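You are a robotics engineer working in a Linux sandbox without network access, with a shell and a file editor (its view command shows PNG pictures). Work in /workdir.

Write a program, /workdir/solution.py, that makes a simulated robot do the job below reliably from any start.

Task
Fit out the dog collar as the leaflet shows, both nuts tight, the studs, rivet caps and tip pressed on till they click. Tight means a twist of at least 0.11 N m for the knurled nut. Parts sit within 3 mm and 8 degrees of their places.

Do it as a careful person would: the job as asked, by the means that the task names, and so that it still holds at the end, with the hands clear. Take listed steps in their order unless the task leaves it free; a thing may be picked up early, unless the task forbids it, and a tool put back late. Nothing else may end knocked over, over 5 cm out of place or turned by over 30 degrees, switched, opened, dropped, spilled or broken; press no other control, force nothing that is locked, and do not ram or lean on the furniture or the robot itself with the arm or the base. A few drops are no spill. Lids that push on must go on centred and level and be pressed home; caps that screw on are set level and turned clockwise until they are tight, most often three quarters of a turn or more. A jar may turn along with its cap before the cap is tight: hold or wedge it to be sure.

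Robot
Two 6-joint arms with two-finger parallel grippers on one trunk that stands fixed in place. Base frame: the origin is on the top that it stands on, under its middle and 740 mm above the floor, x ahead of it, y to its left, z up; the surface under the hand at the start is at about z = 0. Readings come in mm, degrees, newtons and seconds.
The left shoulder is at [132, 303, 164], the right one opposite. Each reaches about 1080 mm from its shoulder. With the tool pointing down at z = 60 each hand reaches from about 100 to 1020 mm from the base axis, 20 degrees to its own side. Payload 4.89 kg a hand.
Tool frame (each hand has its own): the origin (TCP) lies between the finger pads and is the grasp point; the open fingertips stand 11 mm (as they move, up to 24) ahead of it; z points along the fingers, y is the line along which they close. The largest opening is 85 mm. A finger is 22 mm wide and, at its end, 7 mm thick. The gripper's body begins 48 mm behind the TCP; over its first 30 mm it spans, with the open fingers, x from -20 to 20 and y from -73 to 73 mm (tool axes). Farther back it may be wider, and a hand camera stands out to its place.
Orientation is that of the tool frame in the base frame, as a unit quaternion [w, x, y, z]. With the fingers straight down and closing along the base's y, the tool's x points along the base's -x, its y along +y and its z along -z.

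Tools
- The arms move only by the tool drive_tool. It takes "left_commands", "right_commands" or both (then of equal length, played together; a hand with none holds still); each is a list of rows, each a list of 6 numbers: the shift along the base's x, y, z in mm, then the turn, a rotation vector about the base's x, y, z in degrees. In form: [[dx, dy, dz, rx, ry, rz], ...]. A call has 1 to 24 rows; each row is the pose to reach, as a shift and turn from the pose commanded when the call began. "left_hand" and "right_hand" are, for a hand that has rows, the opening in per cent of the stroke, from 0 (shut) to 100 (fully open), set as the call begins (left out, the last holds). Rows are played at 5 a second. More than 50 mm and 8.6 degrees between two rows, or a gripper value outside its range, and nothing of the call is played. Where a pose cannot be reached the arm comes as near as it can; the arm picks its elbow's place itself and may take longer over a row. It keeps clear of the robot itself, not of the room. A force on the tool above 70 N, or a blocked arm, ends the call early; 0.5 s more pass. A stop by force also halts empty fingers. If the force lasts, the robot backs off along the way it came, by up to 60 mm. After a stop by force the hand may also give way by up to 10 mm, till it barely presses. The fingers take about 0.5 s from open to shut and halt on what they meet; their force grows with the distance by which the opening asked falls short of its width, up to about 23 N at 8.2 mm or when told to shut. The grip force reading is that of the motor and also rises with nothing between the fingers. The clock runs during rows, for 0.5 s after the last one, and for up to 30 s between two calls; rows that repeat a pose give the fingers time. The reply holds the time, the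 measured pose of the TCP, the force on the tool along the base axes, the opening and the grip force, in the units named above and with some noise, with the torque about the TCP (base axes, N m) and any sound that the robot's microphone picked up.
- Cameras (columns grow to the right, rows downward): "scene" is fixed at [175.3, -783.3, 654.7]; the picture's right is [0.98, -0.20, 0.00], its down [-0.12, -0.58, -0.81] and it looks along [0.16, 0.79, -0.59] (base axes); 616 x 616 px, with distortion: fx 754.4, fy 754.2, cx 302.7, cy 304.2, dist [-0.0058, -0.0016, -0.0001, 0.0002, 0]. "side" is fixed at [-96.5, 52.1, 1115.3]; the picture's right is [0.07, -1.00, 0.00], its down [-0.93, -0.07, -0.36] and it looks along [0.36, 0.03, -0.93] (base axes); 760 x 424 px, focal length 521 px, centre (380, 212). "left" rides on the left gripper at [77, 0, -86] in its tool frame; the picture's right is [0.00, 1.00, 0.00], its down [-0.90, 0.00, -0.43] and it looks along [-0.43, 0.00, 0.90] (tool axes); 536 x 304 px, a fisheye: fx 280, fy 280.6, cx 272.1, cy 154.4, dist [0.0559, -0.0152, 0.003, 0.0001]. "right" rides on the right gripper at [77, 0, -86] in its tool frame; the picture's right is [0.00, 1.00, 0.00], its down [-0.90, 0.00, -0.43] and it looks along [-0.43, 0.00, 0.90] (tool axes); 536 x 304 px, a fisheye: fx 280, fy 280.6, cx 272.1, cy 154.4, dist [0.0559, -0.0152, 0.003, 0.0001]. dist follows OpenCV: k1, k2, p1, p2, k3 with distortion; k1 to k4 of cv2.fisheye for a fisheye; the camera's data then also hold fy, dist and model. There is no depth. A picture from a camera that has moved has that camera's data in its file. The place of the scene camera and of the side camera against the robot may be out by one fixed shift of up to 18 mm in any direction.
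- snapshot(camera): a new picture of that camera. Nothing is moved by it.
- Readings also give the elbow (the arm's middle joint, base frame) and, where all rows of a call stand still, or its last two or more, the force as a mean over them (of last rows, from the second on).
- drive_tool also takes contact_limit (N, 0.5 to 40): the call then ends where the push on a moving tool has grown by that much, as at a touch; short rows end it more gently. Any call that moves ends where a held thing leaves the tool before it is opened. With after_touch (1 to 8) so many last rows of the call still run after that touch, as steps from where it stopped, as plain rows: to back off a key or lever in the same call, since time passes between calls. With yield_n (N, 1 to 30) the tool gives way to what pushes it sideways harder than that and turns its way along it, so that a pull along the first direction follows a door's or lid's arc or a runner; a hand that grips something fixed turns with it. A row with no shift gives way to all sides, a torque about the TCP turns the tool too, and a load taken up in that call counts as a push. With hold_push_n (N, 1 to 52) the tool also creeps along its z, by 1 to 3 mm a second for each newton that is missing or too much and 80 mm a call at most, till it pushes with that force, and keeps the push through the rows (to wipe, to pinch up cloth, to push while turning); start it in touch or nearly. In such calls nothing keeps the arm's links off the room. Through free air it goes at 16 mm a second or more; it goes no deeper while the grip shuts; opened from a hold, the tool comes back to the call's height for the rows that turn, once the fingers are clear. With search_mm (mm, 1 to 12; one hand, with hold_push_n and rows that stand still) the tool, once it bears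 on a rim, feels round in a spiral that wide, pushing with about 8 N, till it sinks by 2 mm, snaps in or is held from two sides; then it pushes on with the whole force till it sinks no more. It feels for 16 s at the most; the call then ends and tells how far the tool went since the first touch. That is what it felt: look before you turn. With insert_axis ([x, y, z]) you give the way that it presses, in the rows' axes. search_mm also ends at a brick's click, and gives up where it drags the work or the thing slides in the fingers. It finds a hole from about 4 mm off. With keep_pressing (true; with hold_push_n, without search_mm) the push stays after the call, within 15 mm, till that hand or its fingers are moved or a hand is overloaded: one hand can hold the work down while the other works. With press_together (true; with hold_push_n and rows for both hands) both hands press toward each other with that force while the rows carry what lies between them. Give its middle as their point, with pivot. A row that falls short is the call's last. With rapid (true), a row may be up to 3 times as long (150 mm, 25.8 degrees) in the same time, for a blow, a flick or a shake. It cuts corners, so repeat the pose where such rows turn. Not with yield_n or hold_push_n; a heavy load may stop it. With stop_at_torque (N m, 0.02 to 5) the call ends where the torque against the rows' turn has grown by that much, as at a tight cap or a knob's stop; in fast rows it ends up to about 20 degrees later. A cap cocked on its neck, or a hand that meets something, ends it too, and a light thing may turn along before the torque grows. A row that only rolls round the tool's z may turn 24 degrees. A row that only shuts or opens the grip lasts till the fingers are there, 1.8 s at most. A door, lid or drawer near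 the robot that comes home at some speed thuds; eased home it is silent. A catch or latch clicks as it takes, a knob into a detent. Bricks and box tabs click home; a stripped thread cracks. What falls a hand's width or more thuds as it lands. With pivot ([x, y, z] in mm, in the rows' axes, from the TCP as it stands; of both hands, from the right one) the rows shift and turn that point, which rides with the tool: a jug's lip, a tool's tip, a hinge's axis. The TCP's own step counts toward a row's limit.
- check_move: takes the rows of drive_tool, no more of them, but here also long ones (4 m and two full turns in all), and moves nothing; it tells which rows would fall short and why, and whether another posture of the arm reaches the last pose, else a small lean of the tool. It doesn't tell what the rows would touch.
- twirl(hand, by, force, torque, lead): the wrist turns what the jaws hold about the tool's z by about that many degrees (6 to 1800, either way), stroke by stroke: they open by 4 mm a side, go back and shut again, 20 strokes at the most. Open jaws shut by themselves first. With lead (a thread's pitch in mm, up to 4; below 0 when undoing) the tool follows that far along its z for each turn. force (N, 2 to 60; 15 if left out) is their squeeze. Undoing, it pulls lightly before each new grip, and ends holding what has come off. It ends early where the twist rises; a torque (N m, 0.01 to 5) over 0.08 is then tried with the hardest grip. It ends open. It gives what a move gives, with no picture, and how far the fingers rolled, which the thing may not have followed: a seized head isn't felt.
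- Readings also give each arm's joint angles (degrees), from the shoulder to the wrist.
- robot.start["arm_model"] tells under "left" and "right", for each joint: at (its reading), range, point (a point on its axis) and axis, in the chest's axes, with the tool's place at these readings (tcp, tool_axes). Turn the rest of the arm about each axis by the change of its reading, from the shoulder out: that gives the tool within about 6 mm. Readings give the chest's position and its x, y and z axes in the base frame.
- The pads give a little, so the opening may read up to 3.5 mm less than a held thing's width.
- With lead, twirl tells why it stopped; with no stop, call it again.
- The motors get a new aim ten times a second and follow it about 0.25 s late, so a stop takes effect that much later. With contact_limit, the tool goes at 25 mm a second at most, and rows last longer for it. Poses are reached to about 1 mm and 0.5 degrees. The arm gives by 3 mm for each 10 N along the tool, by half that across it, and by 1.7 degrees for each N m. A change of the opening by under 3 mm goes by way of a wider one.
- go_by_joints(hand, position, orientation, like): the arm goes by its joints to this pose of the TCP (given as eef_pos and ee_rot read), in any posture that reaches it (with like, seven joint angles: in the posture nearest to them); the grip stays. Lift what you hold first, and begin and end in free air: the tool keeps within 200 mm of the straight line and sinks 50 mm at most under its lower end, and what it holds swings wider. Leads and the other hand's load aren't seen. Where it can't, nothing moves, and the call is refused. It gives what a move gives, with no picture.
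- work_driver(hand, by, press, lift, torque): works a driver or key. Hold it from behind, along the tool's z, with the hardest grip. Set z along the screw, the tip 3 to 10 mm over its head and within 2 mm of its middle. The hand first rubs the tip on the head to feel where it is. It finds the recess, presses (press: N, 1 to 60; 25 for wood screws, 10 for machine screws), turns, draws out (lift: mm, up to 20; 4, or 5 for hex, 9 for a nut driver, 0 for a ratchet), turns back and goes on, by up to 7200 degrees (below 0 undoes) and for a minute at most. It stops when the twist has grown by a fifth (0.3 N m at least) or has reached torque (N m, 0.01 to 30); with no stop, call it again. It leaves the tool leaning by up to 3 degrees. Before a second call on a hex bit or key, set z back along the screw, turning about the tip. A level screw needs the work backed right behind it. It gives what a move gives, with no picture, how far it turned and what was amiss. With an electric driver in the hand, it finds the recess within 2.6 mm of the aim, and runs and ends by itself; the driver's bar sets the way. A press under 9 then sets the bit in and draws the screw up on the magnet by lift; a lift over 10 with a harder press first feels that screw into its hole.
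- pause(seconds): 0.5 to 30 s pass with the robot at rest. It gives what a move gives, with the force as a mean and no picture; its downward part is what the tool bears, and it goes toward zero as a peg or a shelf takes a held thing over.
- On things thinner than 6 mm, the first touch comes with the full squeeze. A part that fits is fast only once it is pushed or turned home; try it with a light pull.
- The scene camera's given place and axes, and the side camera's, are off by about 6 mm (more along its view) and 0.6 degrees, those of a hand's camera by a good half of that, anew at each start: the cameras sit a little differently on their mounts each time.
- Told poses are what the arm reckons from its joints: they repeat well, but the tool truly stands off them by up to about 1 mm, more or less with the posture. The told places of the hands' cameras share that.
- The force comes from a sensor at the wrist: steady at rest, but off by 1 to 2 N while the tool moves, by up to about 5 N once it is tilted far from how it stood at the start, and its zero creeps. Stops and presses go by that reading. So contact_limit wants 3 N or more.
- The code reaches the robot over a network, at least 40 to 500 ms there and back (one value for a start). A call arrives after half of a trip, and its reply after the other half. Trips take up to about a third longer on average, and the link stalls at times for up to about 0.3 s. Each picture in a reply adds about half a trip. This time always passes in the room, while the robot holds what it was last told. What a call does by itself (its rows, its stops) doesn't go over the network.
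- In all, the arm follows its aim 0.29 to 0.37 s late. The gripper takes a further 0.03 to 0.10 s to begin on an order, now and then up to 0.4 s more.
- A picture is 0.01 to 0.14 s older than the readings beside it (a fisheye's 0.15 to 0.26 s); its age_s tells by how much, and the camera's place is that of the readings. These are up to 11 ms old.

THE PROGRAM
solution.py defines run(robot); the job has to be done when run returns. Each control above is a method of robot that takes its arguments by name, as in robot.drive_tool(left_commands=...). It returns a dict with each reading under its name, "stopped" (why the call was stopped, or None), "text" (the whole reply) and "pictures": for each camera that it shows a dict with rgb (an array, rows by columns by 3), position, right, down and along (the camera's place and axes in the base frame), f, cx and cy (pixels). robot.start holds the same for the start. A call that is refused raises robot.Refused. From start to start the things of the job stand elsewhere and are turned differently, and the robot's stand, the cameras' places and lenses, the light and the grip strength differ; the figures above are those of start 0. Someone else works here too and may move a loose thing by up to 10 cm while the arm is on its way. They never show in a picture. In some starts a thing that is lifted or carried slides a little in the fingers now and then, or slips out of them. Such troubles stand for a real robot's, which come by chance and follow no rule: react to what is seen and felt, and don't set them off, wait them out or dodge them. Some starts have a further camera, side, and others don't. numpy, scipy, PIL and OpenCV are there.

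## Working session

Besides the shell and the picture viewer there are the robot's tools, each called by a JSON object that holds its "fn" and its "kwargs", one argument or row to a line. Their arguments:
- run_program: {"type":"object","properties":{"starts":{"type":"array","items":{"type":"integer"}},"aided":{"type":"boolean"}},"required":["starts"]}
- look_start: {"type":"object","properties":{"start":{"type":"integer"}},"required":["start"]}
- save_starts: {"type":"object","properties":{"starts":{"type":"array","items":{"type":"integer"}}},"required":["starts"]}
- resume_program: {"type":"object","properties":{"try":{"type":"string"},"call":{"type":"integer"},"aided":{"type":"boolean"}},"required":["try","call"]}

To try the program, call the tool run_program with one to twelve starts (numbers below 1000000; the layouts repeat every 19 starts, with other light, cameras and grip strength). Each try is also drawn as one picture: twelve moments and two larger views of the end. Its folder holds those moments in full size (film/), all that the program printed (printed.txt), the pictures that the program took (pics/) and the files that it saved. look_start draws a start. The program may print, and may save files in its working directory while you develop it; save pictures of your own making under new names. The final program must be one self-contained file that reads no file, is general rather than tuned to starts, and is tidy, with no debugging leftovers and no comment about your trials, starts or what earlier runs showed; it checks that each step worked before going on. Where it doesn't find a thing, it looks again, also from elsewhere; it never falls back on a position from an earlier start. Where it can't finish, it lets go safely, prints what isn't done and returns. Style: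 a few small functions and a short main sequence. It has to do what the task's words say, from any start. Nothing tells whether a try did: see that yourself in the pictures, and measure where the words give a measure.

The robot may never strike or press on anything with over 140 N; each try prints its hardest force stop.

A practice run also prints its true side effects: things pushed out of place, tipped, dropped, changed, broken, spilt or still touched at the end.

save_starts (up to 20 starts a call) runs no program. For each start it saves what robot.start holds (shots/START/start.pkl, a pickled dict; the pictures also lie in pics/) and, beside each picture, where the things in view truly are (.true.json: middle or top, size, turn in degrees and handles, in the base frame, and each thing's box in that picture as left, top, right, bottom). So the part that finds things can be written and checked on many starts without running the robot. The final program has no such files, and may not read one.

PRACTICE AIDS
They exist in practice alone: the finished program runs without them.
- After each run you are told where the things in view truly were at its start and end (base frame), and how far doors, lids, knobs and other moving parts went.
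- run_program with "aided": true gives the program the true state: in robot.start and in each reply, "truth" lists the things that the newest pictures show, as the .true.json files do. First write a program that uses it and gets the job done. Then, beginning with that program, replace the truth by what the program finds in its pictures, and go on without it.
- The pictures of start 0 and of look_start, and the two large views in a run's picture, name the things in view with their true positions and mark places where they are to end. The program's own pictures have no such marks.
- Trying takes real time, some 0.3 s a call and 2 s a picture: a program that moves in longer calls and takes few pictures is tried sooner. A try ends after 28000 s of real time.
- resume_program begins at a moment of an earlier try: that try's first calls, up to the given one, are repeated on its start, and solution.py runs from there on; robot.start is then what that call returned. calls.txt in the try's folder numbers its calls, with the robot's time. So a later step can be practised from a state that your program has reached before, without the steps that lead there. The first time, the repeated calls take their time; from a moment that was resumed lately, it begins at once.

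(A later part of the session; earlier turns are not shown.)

```bash
cd /workdir && cat motion.py; cat debug.py; cat drops.py; cat ringtrace.py; cat ed.py
```

```text
HIGH = 340.0
MARGIN = 9.0


class Mishap(Exception):
    """A step did not go as planned."""


def attitude(yaw, pitch=0.0):
    """Tool axes with the fingers down, pitched about their closing line, then turned about z."""
    return frame(yaw, 180 + pitch)


def raised(pose, z):
    return np.r_[pose[:2], max(pose[2], z), pose[3:]]


def backed(pose, distance):
    """The tool pose drawn back along the fingers."""
    return np.r_[pose[:3] - distance * attitude(*pose[3:])[:, 2], pose[3:]]


class Hand:
    """One arm. A pose is (x, y, z, yaw, pitch), with the yaw counted through whole turns."""

    def __init__(self, robot, side):
        self.robot, self.side = robot, side
        self.sign = 1 if side == "left" else -1
        self.base = np.array(robot.start["arm_model"][side]["point"][0][:2])
        self.hold, self.clicked = None, False
        self.read(robot.start)
        self.camera = Camera(robot.start["pictures"][side], self.pose[:3], self.axes)
        self.aim, self.aim_axes = self.pose, self.axes

    def read(self, reply):
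        self.axes = Rotation.from_quat(np.roll(reply[self.side + "_ee_rot"], -1)).as_matrix()
        joints = reply[self.side + "_joint angles"]
        yaw = nearest(np.degrees(np.arctan2(-self.axes[0, 1], self.axes[1, 1])), self.sign * (joints[6] - joints[0]))
        pitch = np.degrees(np.arctan2(self.axes[2, 0], -self.axes[2, 2]))
        self.pose = np.r_[reply[self.side + "_eef_pos"], yaw, pitch]
        self.width = reply[self.side + "_width"]
        self.clicked = self.clicked or "heard: snap" in reply.get("text", "")
        return reply

    def steps(self, way, mm, degrees):
        poses, last = [], self.aim
        for pose in np.array(way, float):
            change = pose - last
            count = np.ceil(max(np.linalg.norm(change[:3]) / mm, np.hypot(*change[3:]) / degrees) - 1e-6)
            poses += list(np.linspace(last, pose, int(count) + 1)[1:])
            last = pose
        return poses + [last]

    def rows(self, poses):
        rows = []
        for pose in poses:
            turn = Rotation.from_matrix(attitude(*pose[3:]) @ self.aim_axes.T).as_rotvec(degrees=True)
            if turn[2] * (pose[3] - self.aim[3]) < -90 ** 2:
                turn *= 1 - 360 / np.linalg.norm(turn)
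            rows.append(np.round([*(pose[:3] - self.aim[:3]), *turn], 4).tolist())
        return {self.side + "_commands": rows}

    def glide(self, way, width=None, mm=45, degrees=7.2, **options):
        """Drive through these poses in straight lines; returns why it was stopped, if it was."""
        poses = self.steps(way, mm, degrees)
        if width is not None:
            options[self.side + "_hand"] = min(100.0, width / 0.85)
        for first in range(0, len(poses), 24):
            part = poses[first:first + 24]
            reply = self.read(self.robot.drive_tool(**self.rows(part), **options))
            self.aim, self.aim_axes = part[-1], attitude(*part[-1][3:])
            if reply["stopped"] or "out of reach" in reply["text"]:
                break
        miss = np.r_[(self.pose - self.aim)[:3], 0, 0]
        self.aim = self.aim + miss * np.where(np.abs(miss) > 1.2, 1, 0.3)
        if np.abs(self.axes - self.aim_axes).max() > np.radians(1):
            self.aim, self.aim_axes = np.r_[self.aim[:3], self.pose[3:]], self.axes
        if "left the tool" in reply["text"]:
            self.hold = None
            raise Mishap("the part slipped out of the fingers")
        return reply["stopped"]

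    def grip(self, width):
        self.glide([self.aim], width)

    def let_go(self):
        """Open a little and draw back from the part."""
        hold, self.hold = self.hold, None
        self.grip(max(self.width, hold.width) + MARGIN)
        self.glide([backed(self.aim, 8), backed(self.aim, 22)], mm=7)

    def reaches(self, way):
        return "every row is in reach" in self.robot.check_move(**self.rows(self.steps(way, 1000, 60)))["text"]

    def look(self):
        return View(self.robot.snapshot(camera=self.side)["pictures"][self.side], self.camera, self.width)

    def park(self):
        """Turn the arm about its base to the back, drawn in and high."""
        self.glide([raised(self.aim, HIGH)])
        x, y = self.aim[:2] - self.base
        bearings = np.linspace(np.degrees(np.arctan2(y, x)), -128 * self.sign, 7)
        radii, heights = (np.interp(range(7), [0, 3], ends) for ends in ([np.hypot(x, y), 220], [self.aim[2], 540]))
        yaws = np.linspace(self.aim[3], -90 * self.sign, 7)
        self.glide([[*(self.base + radius * frame(bearing)[:2, 0]), z, yaw, 0]
                    for bearing, radius, z, yaw in zip(bearings, radii, heights, yaws)])


import pickle as _pk, time as _tm, traceback as _tb
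def note(*a):
    def f(x):
        if isinstance(x, (np.ndarray, list, tuple)) and len(x) and isinstance(np.ravel(x)[0], (float, np.floating)): return np.round(np.array(x, float), 2).tolist()
        return round(float(x), 2) if isinstance(x, (float, np.floating)) else x
    print(*map(f, a), file=open('log.txt', 'a'))
class _Rec:
    def __init__(s, robot):
        s.robot = robot; s.start = robot.start; s.Refused = robot.Refused; s.n = 0; s.pics = 0; s.truth = None
        s.f = open('rec.pkl', 'wb'); s.keep('start', {}, robot.start)
    def keep(s, name, kw, r):
        r = dict(r); r['pictures'] = {k: {**p, 'rgb': cv2.imencode('.png', p['rgb'])[1]} for k, p in (r.get('pictures') or {}).items()}
        _pk.dump((name, kw, r), s.f); s.f.flush()
    def __getattr__(s, name):
        def call(**kw):
            r = getattr(s.robot, name)(**kw); s.n += 1; s.keep(name, kw, r)
            if r.get('truth'): s.truth = r['truth']
            side = 'left' if any(k.startswith('left') for k in kw) or 'left' in kw.values() else 'right'
            if name == 'snapshot': s.pics += 1; note(f'  #{s.n} picture {s.pics - 1}'); return r
            extra = ' / '.join(l for l in r['text'].split('\n') if l.strip() and not l.startswith(('clock', 'left_', 'right_', 'chest', 'left joints', 'right joints', 'head pan')))
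            if name == 'check_move': s.why = extra; return r
            j = r[side + '_joint angles']; rows = kw.get(side + '_commands', [])
            note(f'  #{s.n} {r["clock"]} {name if name != "drive_tool" else len(rows)} {side[0]}', r[side + '_eef_pos'], round((j[6] - j[0]) * (1 if side == 'left' else -1)), 'F', r[side + '_force'], 'Mz', r[side + '_moment'][2], 'w', r[side + '_width'], r[side + '_grasp_force'], extra[:130])
            return r
        return call
_run = run
def run(robot):
    global REC
    REC = _Rec(robot); t = _tm.time()
    try: _run(REC)
    except Exception: note(_tb.format_exc()); print(_tb.format_exc()[-600:])
    print('real', round(_tm.time() - t), 'from', _tm.strftime('%H:%M:%S', _tm.gmtime(t)))
def true(p):
    T = REC.truth or []
    if not T: return ''
    t = min(T, key=lambda t: np.hypot(*(np.array(t['centre'][:2]) - p[:2])) + 3 * (t['name'] in ('collar strap', 'cover tab', 'name plate')))
    return f"TRUE {t['name']} {t['centre']} yaw {t['yaw']} tilt {t['tilt']} {t['foot_top_z']}" if np.hypot(*(np.array(t['centre'][:2]) - p[:2])) < 20 else 'TRUE none'
def dropped(bench, kind):
    bench.hand.look(); T = list(REC.truth or []); T += REC.robot.snapshot(camera="scene").get("truth") or []
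    T = [t for t in T if t['name'].split()[-1] == kind.name.split()[-1]]
    t = min(T, key=lambda t: apart(t['centre'], bench.hand.pose)) if T else dict(centre=[0, 0, 0], tilt=-1)
    note("DROPPED", kind.name, bench.hand.pose[:3], t['centre'], "tilt", t['tilt'], "uv", bench.along(np.array(t['centre']))[:2].round())
_aim = aim_at_seat
_rng = None
_done = set()
def aim_at_seat(bench, u, z):
    global _rng
    hand = bench.hand; hold, kind = hand.hold, hand.hold.kind
    if _rng is None: _rng = np.random.default_rng(int(abs(bench.strap[0] * 1e5)))
    if u not in _done and (_done.add(u) or _rng.random() < 0.4):
        yaw = nearest(bench.strap[3] - hold.turn, np.clip(hand.aim[3], -10, 10), kind.period) if kind.period else 135 if kind is NUT else 90
        end = hold.tool_pose(bench.spot(u, 42), yaw)
        way = [p for p in hand.steps(bench.route(end), 30, 7.2) if apart(p, end) > 14]
        k = _rng.integers(min(2, len(way) - 1), len(way))
        if not kind.period and _rng.random() < 0.3: way[k] = way[k] + (0, 0, 6, 0, _rng.uniform(25, 45) - way[k][4])
        hand.glide(way[:k + 1]); hand.hold = None; hand.grip(hand.width + 11); hand.glide([hand.aim])
        raise Mishap("slipped on purpose")
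    return _aim(bench, u, z)
def tighten(hand):
    return bool(hand.glide([hand.aim - spin(170)], degrees=23)) or True
ATTEMPTS = 8
import glob,pickle,sys,numpy as np,re
for d in sorted(sum([glob.glob(f'runs/{a}_*') for a in sys.argv[1:]],[])):
    try: f=open(d+'/rec.pkl','rb'); L=open(d+'/log.txt').read().split('\n')
    except: continue
    step={}; cur=''
    for l in L:
        if l.startswith('====='): cur=l.split()[-2][:3]+l.split()[-1]
        m=re.match(r'  #(\d+)',l)
        if m: step[int(m[1])]=cur
    n=-1; tr={'buckle':[],'lead ring':[]}; sx=None
    while True:
        try: name,kw,r=pickle.load(f)
        except Exception: break
        n+=1
        for t in r.get('truth') or []:
            if t['name']=='collar strap' and sx is None: sx=t['centre'][0]
            if t['name'] in tr and sx and abs(t['centre'][0]-sx)<8 and t['centre'][2]<22:
                v=(round(t['centre'][0]-sx),round((t['yaw']+180)%180-90))
                if not tr[t['name']] or tr[t['name']][-1][0]!=v: tr[t['name']].append((v,step.get(n,'')))
    print(d[5:].replace('start',''),' | '.join(' '.join(f'{v[0]}/{v[1]}@{s}' for v,s in x) for x in tr.values()))
import re
class Ed:
    def __init__(s,f): s.f=f; s.s=open(f).read()
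    def rep(s,a,b):
        assert a in s.s,a
        s.s=s.s.replace(a,b)
    def func(s,name,new):
        m=re.search(r'^def '+name+r'\(.*?(?=^\n\n(def |class |@)|\Z)',s.s,re.S|re.M); assert m,name
        s.s=s.s[:m.start()]+new.strip('\n')+'\n'+s.s[m.end():]
    def save(s): open(s.f,'w').write(s.s)
```

```bash
cd /workdir && cat vision.py
```

```text
from contextlib import suppress
from dataclasses import dataclass, replace
from itertools import islice, product

import cv2
import numpy as np
from scipy import fft
from scipy.spatial.transform import Rotation


def frame(yaw, pitch=0.0, roll=0.0):
    return Rotation.from_euler("ZYX", np.transpose([yaw, pitch, roll]), degrees=True).as_matrix()


def nearest(angle, other, period=360):
    """The angle, changed by whole periods to lie nearest to the other one."""
    return other + (angle - other + period / 2) % period - period / 2


def circle(radius, x=0.0, y=0.0):
    angles = np.linspace(0, 2 * np.pi, 24, endpoint=False)
    return np.c_[x + radius * np.cos(angles), y + radius * np.sin(angles)]


def oblong(x0, x1, half, corner=0.0):
    return np.vstack([circle(corner, x, y) for x in (x0 + corner, x1 - corner) for y in (corner - half, half - corner)])


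def mirrored(*points):
    return np.vstack([points, np.multiply(points, (1, -1))])


def prism(outline, *heights):
    return np.vstack([np.c_[outline, np.full(len(outline), z)] for z in heights])


def turned(*profile):
    return np.vstack([prism(circle(radius), z) for radius, z in profile])


STRAP = [prism(oblong(-284.5, 289.5, 40), 0, 12),
         prism(mirrored((-213, 17), (250, 17), (267.5, 3)), 12, 17),
         prism(oblong(-264, -212.5, 22, 8), 12, 17),
         prism(oblong(-218.7, -147.3, 15), 17, 21.5),
         prism(oblong(-140.7, -134.3, 13), 17, 21.5),
         *[prism(circle(2.7, u, v), 12, 16.5) for u in (-211.5, -80, 30, 140, 210) for v in (-20.5, 20.5)],
         *[prism(circle(1.9, u), 17) for u in (185, 203, 221)],
         *[prism(circle(1.6, u), 17, 22) for u in (-95, -63, -31, 91, 123, 155, 250)],
         *[prism(circle(1.6, u), 17, 25) for u in (-2, 62)],
         *[prism(circle(2, u), 21.5, 32) for u in (-205, -161)]]


def finger_length(width):
    """How far the fingertips stand ahead of the TCP at this opening."""
    return np.sqrt(57 ** 2 - (width / 2 - 6) ** 2) - 32.8


def place(points, pose):
    return points @ frame(*pose[3:]).T + pose[:3]


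def hull(points):
    return cv2.convexHull(points.astype(np.float32), returnPoints=False)[:, 0]


def outline(solids, eye):
    """Points and tangents along the edges of convex solids as seen from the eye; later solids hide earlier ones."""
    def flat(points):
        return (points - eye)[:, :2] / (eye[2] - points[:, 2:])

    points, tangents = np.zeros((0, 3)), np.zeros((0, 3))
    for solid in solids:
        corners = solid[hull(flat(solid))]
        sides = np.roll(corners, -1, 0) - corners
        lengths = np.linalg.norm(sides, axis=1)
        rim = flat(corners)
        along, offsets = np.roll(rim, -1, 0) - rim, flat(points)[:, None] - rim
        shown = (along[:, 0] * offsets[..., 1] < along[:, 1] * offsets[..., 0]).any(1)
        ends = np.cumsum(lengths)
        marks = np.arange(0.3, ends[-1], np.sqrt(ends[-1]) / 6)
        side = np.searchsorted(ends, marks)
        unit = sides[side] / lengths[side, None]
        points = np.vstack([points[shown], corners[side] + unit * (marks - ends[side] + lengths[side])[:, None]])
        tangents = np.vstack([tangents[shown], unit])
    return points, tangents


def camera_axes(picture):
    return Rotation.from_matrix(np.c_[picture["right"], picture["down"], picture["along"]]).as_matrix()


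class Camera:
    """A hand camera's told place and axes in the tool frame; mount (a shift and a turn) corrects them."""

    def __init__(self, picture, tcp, tool_axes):
        self.place = (picture["position"] - tcp) @ tool_axes
        self.axes = tool_axes.T @ camera_axes(picture)
        self.mount = np.zeros(6)


class View:
    """A hand camera's picture with its fisheye geometry and the parts of it that the fingers leave free."""

    def __init__(self, picture, camera, width):
        self.rgb, self.mount = picture["rgb"], camera.mount
        self.told_eye, self.told_axes = np.array(picture["position"], float), camera_axes(picture)
        self.focal = np.array([picture["f"], picture["fy"]])
        self.middle = np.array([picture["cx"], picture["cy"]])
        self.lens = np.r_[np.array(picture["dist"])[3::-1], 1]
        self.materials = materials(self.rgb)
        self.free = np.ones(self.rgb.shape[:2], np.uint8)
        self.tool_axes = self.told_axes @ camera.axes.T
        self.tcp = self.told_eye - self.tool_axes @ camera.place
        for side in (1, -1):
            finger = [(x, side * (width / 2 + y), finger_length(width) - back)
                      for x in (-12, 12) for y, back in ((0, 0), (8, 0), (18, 30), (0, 36), (45, 42), (55, 70), (0, 70))]
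            self.hide(np.array(finger) @ self.tool_axes.T + self.tcp)

    def hide(self, solid):
        pixels = self.project(solid)
        cv2.fillConvexPoly(self.free, np.int32(pixels[hull(pixels)]), 0)

    @property
    def eye(self):
        return self.told_eye + self.told_axes @ self.mount[:3]

    @property
    def focus(self):
        """Where the camera's axis meets the table."""
        return self.eye - self.told_axes[:, 2] * self.eye[2] / self.told_axes[2, 2]

    def project(self, points, mount=None):
        mount = self.mount if mount is None else mount
        local = ((points - self.told_eye) @ self.told_axes - mount[:3]) @ Rotation.from_rotvec(mount[3:], degrees=True).as_matrix()
        off_axis = np.hypot(local[..., 0], local[..., 1]) + 1e-9
        angle = np.arctan2(off_axis, local[..., 2])
        scale = angle * np.polyval(self.lens, np.minimum(angle, 1.5) ** 2) / off_axis
        return local[..., :2] * scale[..., None] * self.focal + self.middle

    def sample(self, image, pixels):
        return cv2.remap(image, pixels.astype(np.float32), None, cv2.INTER_CUBIC)

    def keep_changes(self, earlier):
        """Leave only what has changed since an earlier view from nearly the same place."""
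        pixels = np.indices(self.free.shape[::-1]).T
        slant = (pixels - self.middle) / self.focal
        angle = np.linalg.norm(slant, axis=2, keepdims=True)
        points = self.eye + 400 * np.dstack([slant * np.sinc(angle / np.pi), np.cos(angle)]) @ self.told_axes.T
        now = shades(self.rgb)
        before = self.sample(shades(earlier.rgb), pixels + earlier.project(points) - self.project(points))
        before += np.median(now - before, (0, 1))
        step = now - np.clip(now, cv2.erode(before, None), cv2.dilate(before, None))
        changed = ramp(np.linalg.norm(step, axis=2), 0.04, 0.1)
        changed *= cv2.erode(self.free, np.ones((9, 9)))
        self.free &= cv2.dilate(np.uint8(cv2.erode(changed, np.ones((2, 2))) > 0.5), np.ones((25, 25)))
        table = self.materials["table"]
        self.materials = {name: np.maximum(like, 0.4 * (1 - table)) * changed for name, like in self.materials.items()}
        self.materials["table"] = np.maximum(table, 1 - changed)

    def edges(self, solids, pose, reach):
        """For the solids' visible outline: its points, the nearest edge in the picture, normals and weights."""
        points, tangents = outline(solids, (self.eye - pose[:3]) @ frame(*pose[3:5]))
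        pixels = self.project(place(points, pose))
        along = self.project(place(points + 0.1 * tangents, pose)) - pixels
        along /= np.linalg.norm(along, axis=1, keepdims=True)
        normals = along[:, ::-1] * (1, -1)
        shown = self.sample(self.free, pixels[:, None] + normals[:, None] * [[-3], [3]]).min(1) > 0
        across = np.arange(-reach - 1.5, reach + 1.6, 0.5)
        lines = pixels[:, None] + normals[:, None] * across[:, None]
        profiles = sum(self.sample(self.rgb.astype(np.float32), lines + k * along[:, None]) for k in (-1, 0, 1)) / 3
        brightness = profiles.mean((1, 2))
        steps = np.log((profiles[:, 4:] + 70) / (profiles[:, :-4] + 70)) * (brightness + 70)[:, None, None]
        slope = np.linalg.norm(steps - 0.5 * steps.mean(2, keepdims=True), axis=2)
        peaks = (slope[:, 1:-1] >= slope[:, :-2]) & (slope[:, 1:-1] > slope[:, 2:])
        best = np.argmax(np.sqrt(slope[:, 1:-1]) * peaks * np.exp(-0.5 * (across[3:-3] / reach) ** 2), axis=1)
        before, top, after = (slope[np.arange(len(best)), best + k] for k in range(3))
        offsets = across[best + 3] + 0.25 * np.clip((after - before) / (2 * top - before - after + 1e-6), -1, 1)
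        weights = peaks.any(1) * top ** 2 / (top ** 2 + 30 + 0.5 * brightness)
        return points[shown], (pixels + normals * offsets[:, None])[shown], normals[shown], weights[shown]


def align(views, solids, pose, spread, reaches=(3, 2, 1.5), mount_spread=(0,) * 6):
    """Fit a pose (x, y, z, yaw, pitch), and the camera mount if it may vary, to the edges in the views.

    Returns the pose and the share of the outline that lies on clear edges."""
    spread = np.r_[spread, mount_spread]
    free = np.flatnonzero(spread)
    first = np.r_[pose, views[0].mount]
    values = first.copy()
    for reach in reaches:
        found = [view.edges(solids, values[:5], reach) for view in views]

        def misses(trial):
            return np.concatenate([((view.project(place(points, trial[:5]), trial[5:]) - pixels) * normals).sum(1)
                                   for view, (points, pixels, normals, _) in zip(views, found)])

        miss, clear = misses(values), np.concatenate([edges[3] for edges in found])
        slopes = np.array([(misses(values + 0.01 * np.eye(11)[k]) - miss) / 0.01 for k in free]).T
        step = np.zeros(len(free))
        for softness in reach * np.array([2, 1, 0.5, 0.3, 0.3, 0.3]):
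            weighted = slopes.T * clear / (1 + ((miss + slopes @ step) / softness) ** 2) ** 2
            step = np.linalg.solve(weighted @ slopes + np.diag(spread[free] ** -2.0),
                                   (first - values)[free] / spread[free] ** 2 - weighted @ miss)
        values[free] += step
        views[0].mount[:] = values[5:]
    return values[:5], np.sum(clear * (np.abs(miss + slopes @ step) < 0.9)) / max(len(clear), 20)


@dataclass(eq=False)
class Kind:
    """A kind of part. Its origin is the middle of its underside (of the tip: under its dome), x runs along it."""
    name: str
    face: list            # outlines seen from above, holes included
    level: float          # their height over the origin
    solids: list          # convex solids whose edges show close up
    colour: str
    width: float = 0.0    # between the fingers
    period: float = 0.0   # turn after which it looks the same; 0 if round
    floor: float = 0.0    # height of what it usually lies on
    stand: float = 0.0    # height of its origin over that
    lean: float = 0.0     # its pitch as it lies loose
    snaps: bool = False
    least: float = 0.28   # lowest score that a sighting of it may have
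    grip: tuple = (0.0, 0.0, 2.0)  # where the fingertips go

    @property
    def radius(self):
        return np.linalg.norm(self.face[0], axis=1).max()


def flat_kind(name, face, level, colour, **more):
    return Kind(name, face, level, [prism(outline, level) for outline in face], colour, **more)


def stone(colour):
    dome = turned(*[(6.1 * np.cos(a), 7.8 + 5.0 * np.sin(a)) for a in np.linspace(0, 1.5, 6)])
    return Kind(colour + " stud", [circle(6.1)], 9.5, [turned((7.3, 0), (7.3, 7.4)), dome], colour, 14.6, snaps=True)


def d_shape(radius, back):
    arc = [(-4.5 + radius * np.sin(a), radius * np.cos(a)) for a in np.radians(np.arange(0, 91, 18))]
    return mirrored((back, radius), *arc)


TIP_FACE = mirrored((-14, 19), (1.7, 19), (20.2, 4), (21.6, 0.5))
JIG = Kind("strap", [mirrored((-264, 17), (250, 17), (267.5, 3)), oblong(-218.7, -147.3, 15)], 3, STRAP, "leather", period=360)
BUCKLE = flat_kind("buckle", [oblong(-19.3, 19.3, 21.8, 4), *[oblong(-15, 15, 8.2) + (0, y) for y in (-9.3, 9.3)]], 2.5, "wire",
                   width=44, period=180, floor=13, grip=(0, 0, -1.8))
RING = flat_kind("lead ring", [d_shape(21.8, -17.3), d_shape(17.6, -13.1)], 2.5, "wire",
                 width=44, period=360, floor=13, grip=(-6, 0, -3))
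TAB = flat_kind("cover tab", [oblong(-48, 48, 15.5, 6), circle(3, -22), circle(3, 22)], 5, "leather",
                width=31, period=180, floor=13, grip=(0, 0, -1))
PLATE = flat_kind("name plate", [oblong(-42, 42, 12, 7), circle(2.8, -32), circle(2.8, 32)], 3, "bright",
                  width=24, period=180, floor=13, grip=(0, 0, -0.8))
NUT = Kind("knurled nut", [circle(9)], 8, [turned((9, 0), (9, 8), (5.7, 9.3)), turned((9, 8))], "brass", 18)
CAP = Kind("rivet cap", [circle(6)], 7, [turned((5.9, 0), (5.9, 7.2), (4.2, 9.1)), turned((5.9, 7.2))], "brass", 12, snaps=True)
CONE = Kind("cone stud", [circle(7)], 8, [turned((7, 0), (7, 7.3)), turned((7, 7.3), (1, 18))], "steel", 14, snaps=True, least=0.2)
RED, TEAL = STONES = stone("red"), stone("teal")
TIP = Kind("strap tip", [TIP_FACE], 2.7, [prism(TIP_FACE, 0, 2.7), prism(TIP_FACE, 2.7), turned((5.2, 2.7), (5.2, 5.6))],
           "brass", width=38, period=360, stand=4, lean=11, snaps=True, grip=(-5, 0, -1.5))
TIP_UPSIDE_DOWN = [prism(TIP_FACE, 2.9, 5.6), prism(TIP_FACE, 5.6), turned((2.4, 5.6)),
                   *[prism(oblong(-14, 1.7, 0.9) + (0, y), 5.6, 12) for y in (-18.1, 18.1)]]
PARTS = [BUCKLE, RING, TAB, PLATE, NUT, CAP, CONE, RED, TEAL, TIP]


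def ramp(value, zero, one):
    return np.clip((value - zero) / (one - zero), 0, 1)


def standing_out(image, size):
    """By how much things narrower than this many pixels rise over their surroundings."""
    return cv2.morphologyEx(cv2.GaussianBlur(image, (0, 0), 0.7), cv2.MORPH_TOPHAT, np.ones((size, size)))


def materials(rgb):
    """How much each pixel looks like the table and like each material, from 0 to 1."""
    light = np.log(cv2.GaussianBlur(rgb.astype(np.float32), (0, 0), 0.6) + 4)
    warm, cool = light[..., 0] - light[..., 1], light[..., 2] - light[..., 1]
    green = (warm < -0.08) & (cool < -0.08)
    if green.sum() > 1000:
        warm, cool = warm - np.median(warm[green]) - 0.22, cool - np.median(cool[green]) - 0.25
    teal = ramp(warm, -0.35, -0.7) * ramp(cool, -0.3, -0.15)
    glare = ramp(light[..., 1], 5.38, 5.48)
    return {"table": ramp(warm, -0.02, -0.1) * (1 - teal), "teal": teal, "red": ramp(warm, 0.4, 0.9),
            "brass": np.maximum(ramp(warm - cool, 0.3, 0.6) * ramp(warm, -0.1, 0) * ramp(warm, 0.6, 0.4), glare),
            "wire": ramp(standing_out(light[..., 1] - 2 * cool, 11), 0.1, 0.35),
            "bright": ramp(standing_out(light.min(2), 61), 0.3, 0.7) * ramp(np.hypot(warm, cool), 0.4, 0.25),
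            "leather": ramp(warm, 0.2, 0.38),
            "steel": ramp(np.hypot(warm, cool), 0.3, 0.12)}


def shades(rgb):
    """The picture on a log scale, with brightness counting less than colour."""
    light = np.log(cv2.GaussianBlur(rgb.astype(np.float32), (0, 0), 0.8) + 25)
    return light - 0.5 * light.mean(2, keepdims=True)


def edge_field(rgb):
    """Direction of the edges as a doubled angle, with a length near 1 where an edge is clear."""
    light = shades(rgb)
    dx, dy = cv2.Sobel(light, -1, 1, 0) / 8, cv2.Sobel(light, -1, 0, 1) / 8
    return np.array([dx * dx - dy * dy, 2 * dx * dy]).sum(3) / ((dx * dx + dy * dy).sum(2) + 0.02 ** 2)


def stencil(kind, yaw, scale):
    """The kind's face, the band round it and its edge field, as drawn in a plan."""
    half = int((kind.radius + 8) / scale)
    fine = np.zeros((8 * half + 4,) * 2, np.uint8)
    shapes = [outline[hull(outline)] @ frame(yaw)[:2, :2].T for outline in kind.face]
    cv2.fillPoly(fine, [np.int32(16 * (4 * shape / scale + 4 * half + 1.5)) for shape in shapes], 255, shift=4)
    away = cv2.distanceTransform(255 - fine, cv2.DIST_L2, 3) * scale / 4
    face, band = (cv2.resize(np.float32(part), None, fx=0.25, fy=0.25, interpolation=cv2.INTER_AREA)
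                  for part in (fine > 0, (away > 3) & (away < 7)))
    dx, dy = cv2.Sobel(face, -1, 1, 0), cv2.Sobel(face, -1, 0, 1)
    strength = (dx * dx + dy * dy).sum()
    return np.array([face / face.sum(), band / band.sum(), (dx * dx - dy * dy) / strength, 2 * dx * dy / strength])


def evidence(view, kind, places, rest):
    """Plans of what speaks for the kind, in the order of its stencil."""
    pixels = view.project(np.dstack([places, np.full(places.shape[:2], rest + kind.level)]))
    shown = cv2.erode(view.sample(view.free, pixels), np.ones((5, 5)))
    inner, table = (view.sample(view.materials[name], pixels) for name in (kind.colour, "table"))
    outer = table if rest == kind.stand else (1 - inner) * (1 - 0.5 * table)
    return np.float32([inner, outer, *edge_field(view.sample(view.rgb, pixels))]) * shown


def rating(inner, outer, match):
    """A score from how well a part's colour, its surroundings and its edges are borne out."""
    return (np.maximum(match, 0) + 0.2) * (inner + 0.2) * outer / 1.44


def sightings(views, middles, reach, kind, rest, count=4, yaws=None):
    """Each view's likeliest (score, pose) pairs for a part of this kind that rests at this height near a middle."""
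    scale = max((views[0].eye[2] - rest - kind.level) / 280, kind.radius / 70)
    size = fft.next_fast_len(int(2 * (reach + kind.radius + 8) / scale), True)
    offsets = (np.indices((size, size)).T - size / 2) * scale
    spectra = [fft.rfft2(evidence(view, kind, middle[:2] + offsets, rest)) for view, middle in zip(views, middles)]
    best, best_yaw = np.zeros((2, len(views), size, size), np.float32)
    for yaw in yaws or np.arange(0, kind.period or 1, np.degrees(2.5 * scale / kind.radius)):
        pattern = stencil(kind, yaw, scale)
        wanted = fft.rfft2(pattern, (size, size)).conj()
        for spectrum, scores, turns in zip(spectra, best, best_yaw):
            products = spectrum * wanted
            products[2] += products[3]
            score = rating(*fft.irfft2(products[:3], (size, size)))
            turns[score > scores] = yaw
            np.maximum(scores, score, out=scores)
    half, found = len(pattern[0]) // 2, []
    for scores, turns, middle in zip(best[:, :-2 * half, :-2 * half], best_yaw, middles):
        places = middle[:2] + offsets[half:-half, half:-half]
        for _ in range(count):
            peak = np.unravel_index(scores.argmax(), scores.shape)
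            found.append((scores[peak], np.r_[places[peak], rest, turns[peak], kind.lean]))
            scores[np.linalg.norm(places - places[peak], axis=2) < 14] = 0
    return sorted(found, key=lambda sighting: -sighting[0])


def marks(kind, count=70):
    """Points on the kind's face, on the band round it and on its edges, and the edge field's angles there."""
    face, band, *edge = stencil(kind, 0, 0.5)
    cells = [np.searchsorted(np.cumsum(weights), np.linspace(0.005, 0.995, count)) for weights in (face, band, np.hypot(*edge))]
    rows, columns = np.unravel_index(np.concatenate(cells), face.shape)
    return prism(0.5 * (np.c_[columns, rows] - len(face) // 2), kind.level), np.arctan2(edge[1], edge[0]).ravel()[cells[2]]


def leaning(views, kind, guess):
    """The score and the pose, with a roll, of a flat part that lies at any height and slope near the guess."""
    random, scale, rest = np.random.default_rng(0), 0.6, 13
    size = int(2 * (kind.radius + 45) / scale)
    places = guess[:2] + (np.indices((size, size)).T - size / 2) * scale
    plans = [np.dstack(evidence(view, kind, places, rest)) for view in views]
    points, angles = marks(kind)
    poses = np.r_[guess[:2], rest, 0, 0, 0] + random.uniform(-1, 1, (12000, 6)) * (16, 16, 14, 180, 30, 30)
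    for blur in np.geomspace(3, 0.3, 14):
        placed, seen = points @ frame(*poses[:, 3:].T).transpose(0, 2, 1) + poses[:, None, :3], 0
        for view, plan in zip(views, plans):
            spots = view.eye + (placed - view.eye) * (rest + kind.level - view.eye[2]) / (placed[..., 2:] - view.eye[2])
            seen += view.sample(cv2.GaussianBlur(plan, (0, 0), blur / scale), (spots[..., :2] - places[0, 0]) / scale)
        face, band, edge = np.split(seen / len(views), 3, axis=1)
        wanted = angles + 2 * np.radians(poses[:, 3:4])
        match = np.mean(edge[..., 2] * np.cos(wanted) + edge[..., 3] * np.sin(wanted), 1)
        scores = rating(face[..., 0].mean(1), 1 - band[..., 0].mean(1), match)
        best = poses[np.argsort(-scores)[:150]]
        poses = np.vstack([best, np.repeat(best, 11, 0) + random.normal(0, blur, (1650, 6)) * (0.7, 0.7, 1.2, 2, 3, 3)])
    return scores.max(), best[0]


def mismatch(kind, pose, other):
    """The greatest distance between a flat part's outlines at two poses."""
    rim = prism(kind.face[0], kind.level)
    other = np.r_[other[:3], nearest(other[3], pose[3], kind.period), other[4:]]
    return np.linalg.norm(place(rim, pose) - place(rim, other), axis=1).max()


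def tipped(kind, tilt, underside):
    """A round kind's solids as it lies tipped over toward x; seen from its underside it shows its socket."""
    solids = kind.solids[::-1] + [turned((kind.width / 2, 0)), turned((2.4, 0))] if underside else kind.solids
    solids = [(solid - (0, 0, 3.7)) @ frame(0, tilt).T for solid in solids]
    return [solid - (0, 0, np.vstack(solids)[:, 2].min()) for solid in solids]


def likeness(view, kind, solids, underside):
    """How well the picture's colours suit a round part's solids, and how dark its socket is if that shows."""
    painted = np.zeros(view.free.shape, np.float32)
    for number, solid in enumerate(solids):
        pixels, is_top = view.project(solid), number == (0 if underside else 1)
        cv2.fillConvexPoly(painted, np.int32(16 * pixels[hull(pixels)]), float(is_top or kind not in STONES), shift=4)
    column, row = np.int32(view.project(np.vstack(solids).mean(0)))
    window = np.s_[max(row - 35, 0):row + 35, max(column - 35, 0):column + 35]
    both = np.array([painted[window], view.materials[kind.colour][window]])
    overlap = (both.min(0).sum() + 10) / (both.max(0).sum() + 20)
    middle = solids[-1].mean(0)
    socket, rim = (np.median(view.sample(view.rgb, view.project(middle + size * (solids[-1] - middle))[None]).sum(2)) + 20
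                   for size in (0.5, 1.7))
    return 0.4 * overlap + 0.3 * underside * np.clip(np.log(rim / socket), -0.3, 0.6)


def postures(view, kind, guess, tilts):
    """Yield (score, share of clear outline, pose) for ways that a round part may lie; the pitch is its tilt."""
    for tilt, shift in product(tilts, (0, 3, -3, -6)):
        for yaw in range(0, 360, 30 if tilt % 180 else 360):
            underside = (view.eye - guess[:3]) @ frame(yaw, tilt)[:, 2] < 0
            solids = tipped(kind, tilt, underside)
            start = np.r_[guess[:2] + shift * view.tool_axes[:2, 0], guess[2], yaw, 0]
            pose, share = align([view], solids, start, [2.5, 2.5, 0, 15 * bool(tilt % 180), 0], (4, 3, 2, 1.5))
            score = share + likeness(view, kind, [place(solid, pose) for solid in solids], underside)
            yield score - 0.04 * bool(tilt), share, np.r_[pose[:4], tilt]
```

```bash
cd /workdir; ls runs | tail -30; python3 ringtrace.py 038 | cut -c1-330 | head -12
```

```text
035_start212
035_start228
035_start236
035_start238
035_start241
035_start246
036_start1
036_start2
036_start3
036_start4
037_start1
037_start2
037_start3
037_start4
038_start18
038_start5
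038_start6
038_start7
039_start259
039_start260
039_start261
039_start262
039_start263
039_start264
039_start265
039_start266
039_start267
039_start268
039_start269
039_start270
038_18 1/1@buc-239 1/0@tab-183 2/0@tab-183 | 1/1@rin-129 1/2@tab-183 1/1@tab-183 2/0@tab-183
038_5 0/0@buc-239 -1/0@tab-183 | 0/0@rin-129 -1/0@tab-183
038_6 1/0@buc-239 0/0@buc-239 0/1@tab-183 0/0@tab-183 1/0@tip250 | 0/1@rin-129 -1/1@tab-183 0/1@tab-183
038_7 0/0@buc-239 -1/0@tab-183 | 0/0@rin-129
```

```bash
cd /workdir && ls runs/039_start263 runs/039_start263/film | head -40; cat summ.py; python3 summ.py 039 | cut -c1-250; python3 ringtrace.py 034 | cut -c1-420
```

```text
runs/039_start263:
calls.txt
film
film.png
log.txt
pics
printed.txt
rec.pkl
solution.py

runs/039_start263/film:
00_0s.png
01_39s.png
02_81s.png
03_127s.png
04_178s.png
05_251s.png
06_312s.png
07_434s.png
08_602s.png
09_767s.png
10_854s.png
11_991s.png
import sys,glob,re
for d in sorted(glob.glob(f'runs/{sys.argv[1]}_*')):
    L=open(d+'/log.txt').read().split('\n'); step=''; o=[]
    for l in L:
        if l.startswith('====='): step=l[6:]
        if l.startswith(('MISHAP','PICK FAILED','Traceback')): o.append(f'{step}: {l[:70]}')
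        if 'out of reach, appr' in l or 'above 70' in l or 'blocked' in l: o.append(f'{step}: {l[:50]}..{l[80:200]}')
    print(d[5:],'snaps',sum('heard: snap' in l for l in L),'wring',sum(l.startswith('WRING True') for l in L),sum(l.startswith('WRING False') for l in L),'search',sum(l.startswith('SEARCHED') for l in L),'top',sum(l.startswith('LOWERED 22') for l in L),'again',sum(l.startswith('AGAIN') for l in L),'down',sum(l.startswith('ROOM') for l in L))
    for x in o[:int(sys.argv[2]) if len(sys.argv)>2 else 4]: print('    ',x)
039_start259 snaps 9 wring 4 0 search 1 top 0 again 1 down 0
     rivet cap -2: PICK FAILED no rivet cap is there [286.53, -74.55, 0.0, 0.0, 0.0]
039_start260 snaps 9 wring 4 0 search 1 top 0 again 1 down 3
     rivet cap -2: MISHAP the part slipped out of the fingers
039_start261 snaps 9 wring 4 0 search 1 top 0 again 0 down 1
039_start262 snaps 9 wring 4 0 search 1 top 0 again 0 down 7
     buckle -239: MISHAP the buckle has slid in the fingers
     lead ring -129: MISHAP the lead ring does not go on
     lead ring -129: MISHAP the lead ring has slid in the fingers
     lead ring -129: MISHAP the lead ring does not go on
039_start263 snaps 9 wring 4 0 search 1 top 1 again 1 down 0
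     rivet cap 62: MISHAP the part slipped out of the fingers
039_start264 snaps 0 wring 2 0 search 0 top 0 again 126 down 0
     knurled nut -205: MISHAP the part slipped out of the fingers
     knurled nut -161: PICK FAILED no knurled nut is there [303.53, 86.33, 13.0, 0.0, 0.0]
     knurled nut -161: PICK FAILED no knurled nut is there [303.13, 86.07, 5.0, 0.0, 0.0]
     knurled nut -161: PICK FAILED no knurled nut is there [301.8, 32.94, 5.0, 0.0, 0.0]
039_start265 snaps 9 wring 4 0 search 1 top 1 again 0 down 1
     knurled nut -205:   #188 291.9 12 r [293.8, 303.8, 58.0] -114 F [-2...8.0 right hand out of reach, approached as far as the arm can: row 11 (row 11: joint 6 at its end (1 is at the shoulder)
039_start266 snaps 9 wring 4 0 search 1 top 1 again 0 down 1
     buckle -239: MISHAP the buckle has slid in the fingers
039_start267 snaps 9 wring 4 0 search 1 top 1 again 9 down 0
     name plate 30: PICK FAILED no name plate is there [221.42, 109.65, 5.0, 98.63, 0.0]
     name plate 30: PICK FAILED no name plate is there [236.62, 109.65, 5.0, 94.34, 0.0]
     name plate 30: PICK FAILED no name plate is there [238.61, 114.02, 13.0, 96.4, 0.0]
     name plate 30: PICK FAILED no name plate is there [216.99, 105.31, 5.0, 94.31, 0.0]
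039_start268 snaps 9 wring 4 0 search 1 top 0 again 1 down 3
     buckle -239: MISHAP the buckle has slid in the fingers
     lead ring -129: MISHAP the lead ring has slid in the fingers
     lead ring -129: MISHAP the lead ring has slid in the fingers
     cone stud -63: PICK FAILED no cone stud is there [254.0, -54.9, 0.0, 0.0, 0.0]
039_start269 snaps 9 wring 4 0 search 1 top 0 again 11 down 1
     buckle -239: MISHAP the part slipped out of the fingers
     cone stud -63: PICK FAILED no cone stud is there [187.39, 60.85, 0.0, 0.0, 0.0]
     teal stud 155: MISHAP the part slipped out of the fingers
039_start270 snaps 9 wring 4 0 search 1 top 1 again 0 down 2
     buckle -239: MISHAP the buckle has slid in the fingers
     lead ring -129: MISHAP the lead ring has slid in the fingers
034_12 0/0@buc-239 1/0@nut-205 0/0@nut-205 1/0@nut-205 0/0@nut-205 1/0@nut-205 0/0@nut-205 1/0@nut-205 0/0@nut-161 1/0@nut-161 0/0@nut-161 1/0@nut-161 0/0@nut-161 1/0@nut-161 0/0@nut-161 -1/0@nut-161 0/0@nut-161 -1/0@tip250 | -1/0@rin-129 0/0@nut-205 -1/0@nut-205 0/0@nut-205 -1/0@nut-205 0/0@nut-205 -1/0@nut-205 0/0@nut-205 -1/0@nut-161 0/0@nut-161 -1/0@nut-161 0/0@nut-161 -1/0@nut-161 0/0@nut-161 -1/0@nut-161 0/0@nu
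034_13 0/0@buc-239 -1/0@nut-205 0/0@nut-205 -1/0@nut-205 -2/0@nut-161 | 0/0@rin-129 0/1@rin-129 0/0@tab-183 0/1@tab-183 0/0@nut-205 0/1@nut-205 0/0@nut-205 0/1@nut-205 0/0@nut-205 -1/1@nut-205 0/0@nut-205 0/1@nut-205 0/0@nut-205 -1/0@nut-161
034_14 0/0@buc-239 -1/0@nut-205 0/0@nut-205 -1/0@nut-205 0/0@nut-205 -1/0@nut-161 0/0@nut-161 -1/0@nut-161 0/0@nut-161 -1/0@nut-161 0/0@stu-63 -1/0@tip250 | 0/0@rin-129 1/1@nut-205 0/1@nut-205 1/1@nut-205 0/1@nut-205 0/0@nut-205 -1/0@nut-161 0/0@nut-161 -1/0@nut-161 0/0@nut-161 -1/0@nut-161 0/0@pla30
034_15 0/-1@buc-239 0/0@buc-239 -1/0@nut-205 0/0@nut-205 -1/0@nut-205 0/0@nut-205 -1/0@nut-205 0/0@nut-205 -1/0@nut-205 0/0@nut-205 -1/0@nut-161 -2/0@nut-161 | 0/0@rin-129 -1/0@nut-205 0/0@nut-205 -1/0@nut-205 0/0@nut-205 -1/0@nut-161 -1/-1@nut-161 -2/-1@nut-161 -1/-1@nut-161 -2/-1@nut-161 -1/0@nut-161 -2/0@nut-161 -1/0@nut-161
034_16 0/0@buc-239 1/0@nut-205 0/0@nut-205 1/0@nut-205 0/0@nut-205 1/0@nut-205 0/0@nut-205 1/0@nut-205 0/0@nut-205 1/0@nut-161 0/0@nut-161 1/0@nut-161 0/0@nut-161 1/0@tip250 | 0/0@rin-129 -1/0@nut-205 0/0@nut-205 0/-1@nut-161 0/0@nut-161 0/-1@nut-161 0/0@nut-161 0/-1@nut-161 0/0@pla30 0/-1@cap-2 0/0@cap62 0/-1@stu-95 0/0@stu-63
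034_17 0/0@buc-239 1/0@nut-205 0/0@nut-205 1/0@nut-205 0/0@nut-161 1/0@nut-161 0/0@nut-161 -1/0@nut-161 0/0@nut-161 -1/0@nut-161 0/0@stu-63 2/0@stu91 -1/0@stu91 3/-3@stu91 -1/1@stu91 3/-3@stu91 -2/2@stu91 3/-2@stu91 -1/0@stu91 -2/2@stu91 -1/-1@stu91 3/-3@stu91 -3/2@stu91 -3/3@stu91 3/-1@stu91 1/0@stu91 2/-1@stu91 | 0/0@rin-129 1/0@nut-205 0/0@nut-161 1/0@nut-161 0/0@nut-161 1/0@stu-31 0/0@stu91 1/0@stu91 0/0@stu91 1/
034_18  | 
034_43 0/0@buc-239 -2/0@nut-205 -1/0@nut-205 -2/0@nut-205 -1/0@nut-205 -2/0@nut-205 -1/0@nut-205 0/0@nut-161 -1/0@nut-161 0/0@nut-161 -1/0@nut-161 -2/0@nut-161 -1/0@nut-161 -2/0@cap-2 -1/0@cap62 -2/0@stu-95 -1/0@tip250 | 0/1@rin-129 -1/1@nut-205 -1/0@nut-205 0/0@nut-161 -1/0@nut-161 0/0@nut-161 -1/0@nut-161
```

```bash
cd /workdir && grep -n -m1 -B14 -A3 "slipped" runs/039_start264/log.txt | cut -c1-200; grep -m1 CALIB runs/039_start264/log.txt; cat rec.py
```

```text
136-  #94 185.0 15 r [395.7, 183.8, 121.1] 0 F [0.3, -0.5, -0.4] Mz -0.01 w 27.6 0.1 
137-  #95 189.1 3 r [471.3, 184.1, 121.0] 0 F [0.0, 0.1, -0.1] Mz -0.01 w 27.6 0.1 
138-  #96 picture 25
139-LOCATE knurled nut 0.89 [472.86, 183.74, 0.0, 0.0, 0.0] 
140-PLAN [472.86, 183.74, 26.12, 0.0, 0.0] w18 a0 t0 cost 0.0
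141-  #98 190.9 1 r [471.2, 184.1, 121.0] 0 F [0.1, 0.0, -0.2] Mz 0.0 w 27.6 0.1 
142-  #99 192.2 2 r [473.3, 183.8, 121.1] 0 F [-0.2, 0.3, -0.1] Mz 0.0 w 27.6 0.2 
143-  #100 196.0 15 r [473.3, 183.6, 54.1] 0 F [0.0, -0.3, 0.0] Mz 0.01 w 27.6 0.1 
144-  #101 picture 26
145-LOCATE knurled nut 0.93 [473.35, 183.86, 0.0, 0.0, 0.0] 
146-  #102 199.9 9 r [473.7, 184.0, 25.9] 0 F [0.1, 0.1, -0.3] Mz 0.02 w 27.6 0.1 
147-  #103 201.2 1 r [473.7, 184.0, 25.9] 0 F [0.3, 0.1, -0.2] Mz 0.02 w 17.6 36.6 
148-  #104 202.9 4 r [473.6, 183.9, 41.2] 0 F [0.3, -0.2, -1.1] Mz -0.03 w 17.6 36.9 
149-  #105 205.3 24 r [395.8, 178.9, 71.7] 26 F [0.4, 0.5, -0.5] Mz -0.02 w 0.0 29.7 stopped in row 9 (right hand): the held thing left the tool; the commanded pose is now the measured one
150:MISHAP the part slipped out of the fingers
151-  #106 picture 27
152-DROPPED knurled nut [395.8, 178.9, 71.7] [0, 0, 0] tilt -1 uv [-50.0, -396.0]
153-===== knurled nut -205
CALIB [395.56, -50.21, 0.0, -90.06, 0.0] 0.76 [-2.39, -2.51, -4.32, 0.04, 0.36, 0.04]
import pickle,cv2,numpy as np,glob
def load(d):
    if '/' not in str(d): d=sorted(glob.glob(f'runs/*_start{d}'))[-1]
    out=[]; f=open(d+'/rec.pkl','rb')
    while True:
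        try: n,kw,r=pickle.load(f)
        except (EOFError,pickle.UnpicklingError): break
        for p in r['pictures'].values(): p['rgb']=cv2.imdecode(p['rgb'],1)
        out.append((n,kw,r))
    return out
def pics(d):
    return [dict(list(r['pictures'].values())[0],truth=r.get('truth'),call=i,side=kw['camera']) for i,(n,kw,r) in enumerate(load(d)) if n=='snapshot']
def sheet(ims,out='v/a.png',cols=3,scale=1,rot=True,labels=None):
    ims=[cv2.resize(np.ascontiguousarray(i[::-1,::-1] if rot else i),None,fx=scale,fy=scale,interpolation=cv2.INTER_CUBIC) for i in ims]
    h=max(i.shape[0] for i in ims); w=max(i.shape[1] for i in ims)
    W=np.zeros((h*((len(ims)+cols-1)//cols),w*cols,3),np.uint8)
    for k,i in enumerate(ims):
        if i.ndim==2: i=np.dstack([i]*3)
        cv2.putText(i,str(labels[k] if labels else k),(3,12),0,.45,(255,255,0)); W[k//cols*h:k//cols*h+i.shape[0],k%cols*w:k%cols*w+i.shape[1]]=i
    cv2.imwrite(out,W[...,::-1])
```

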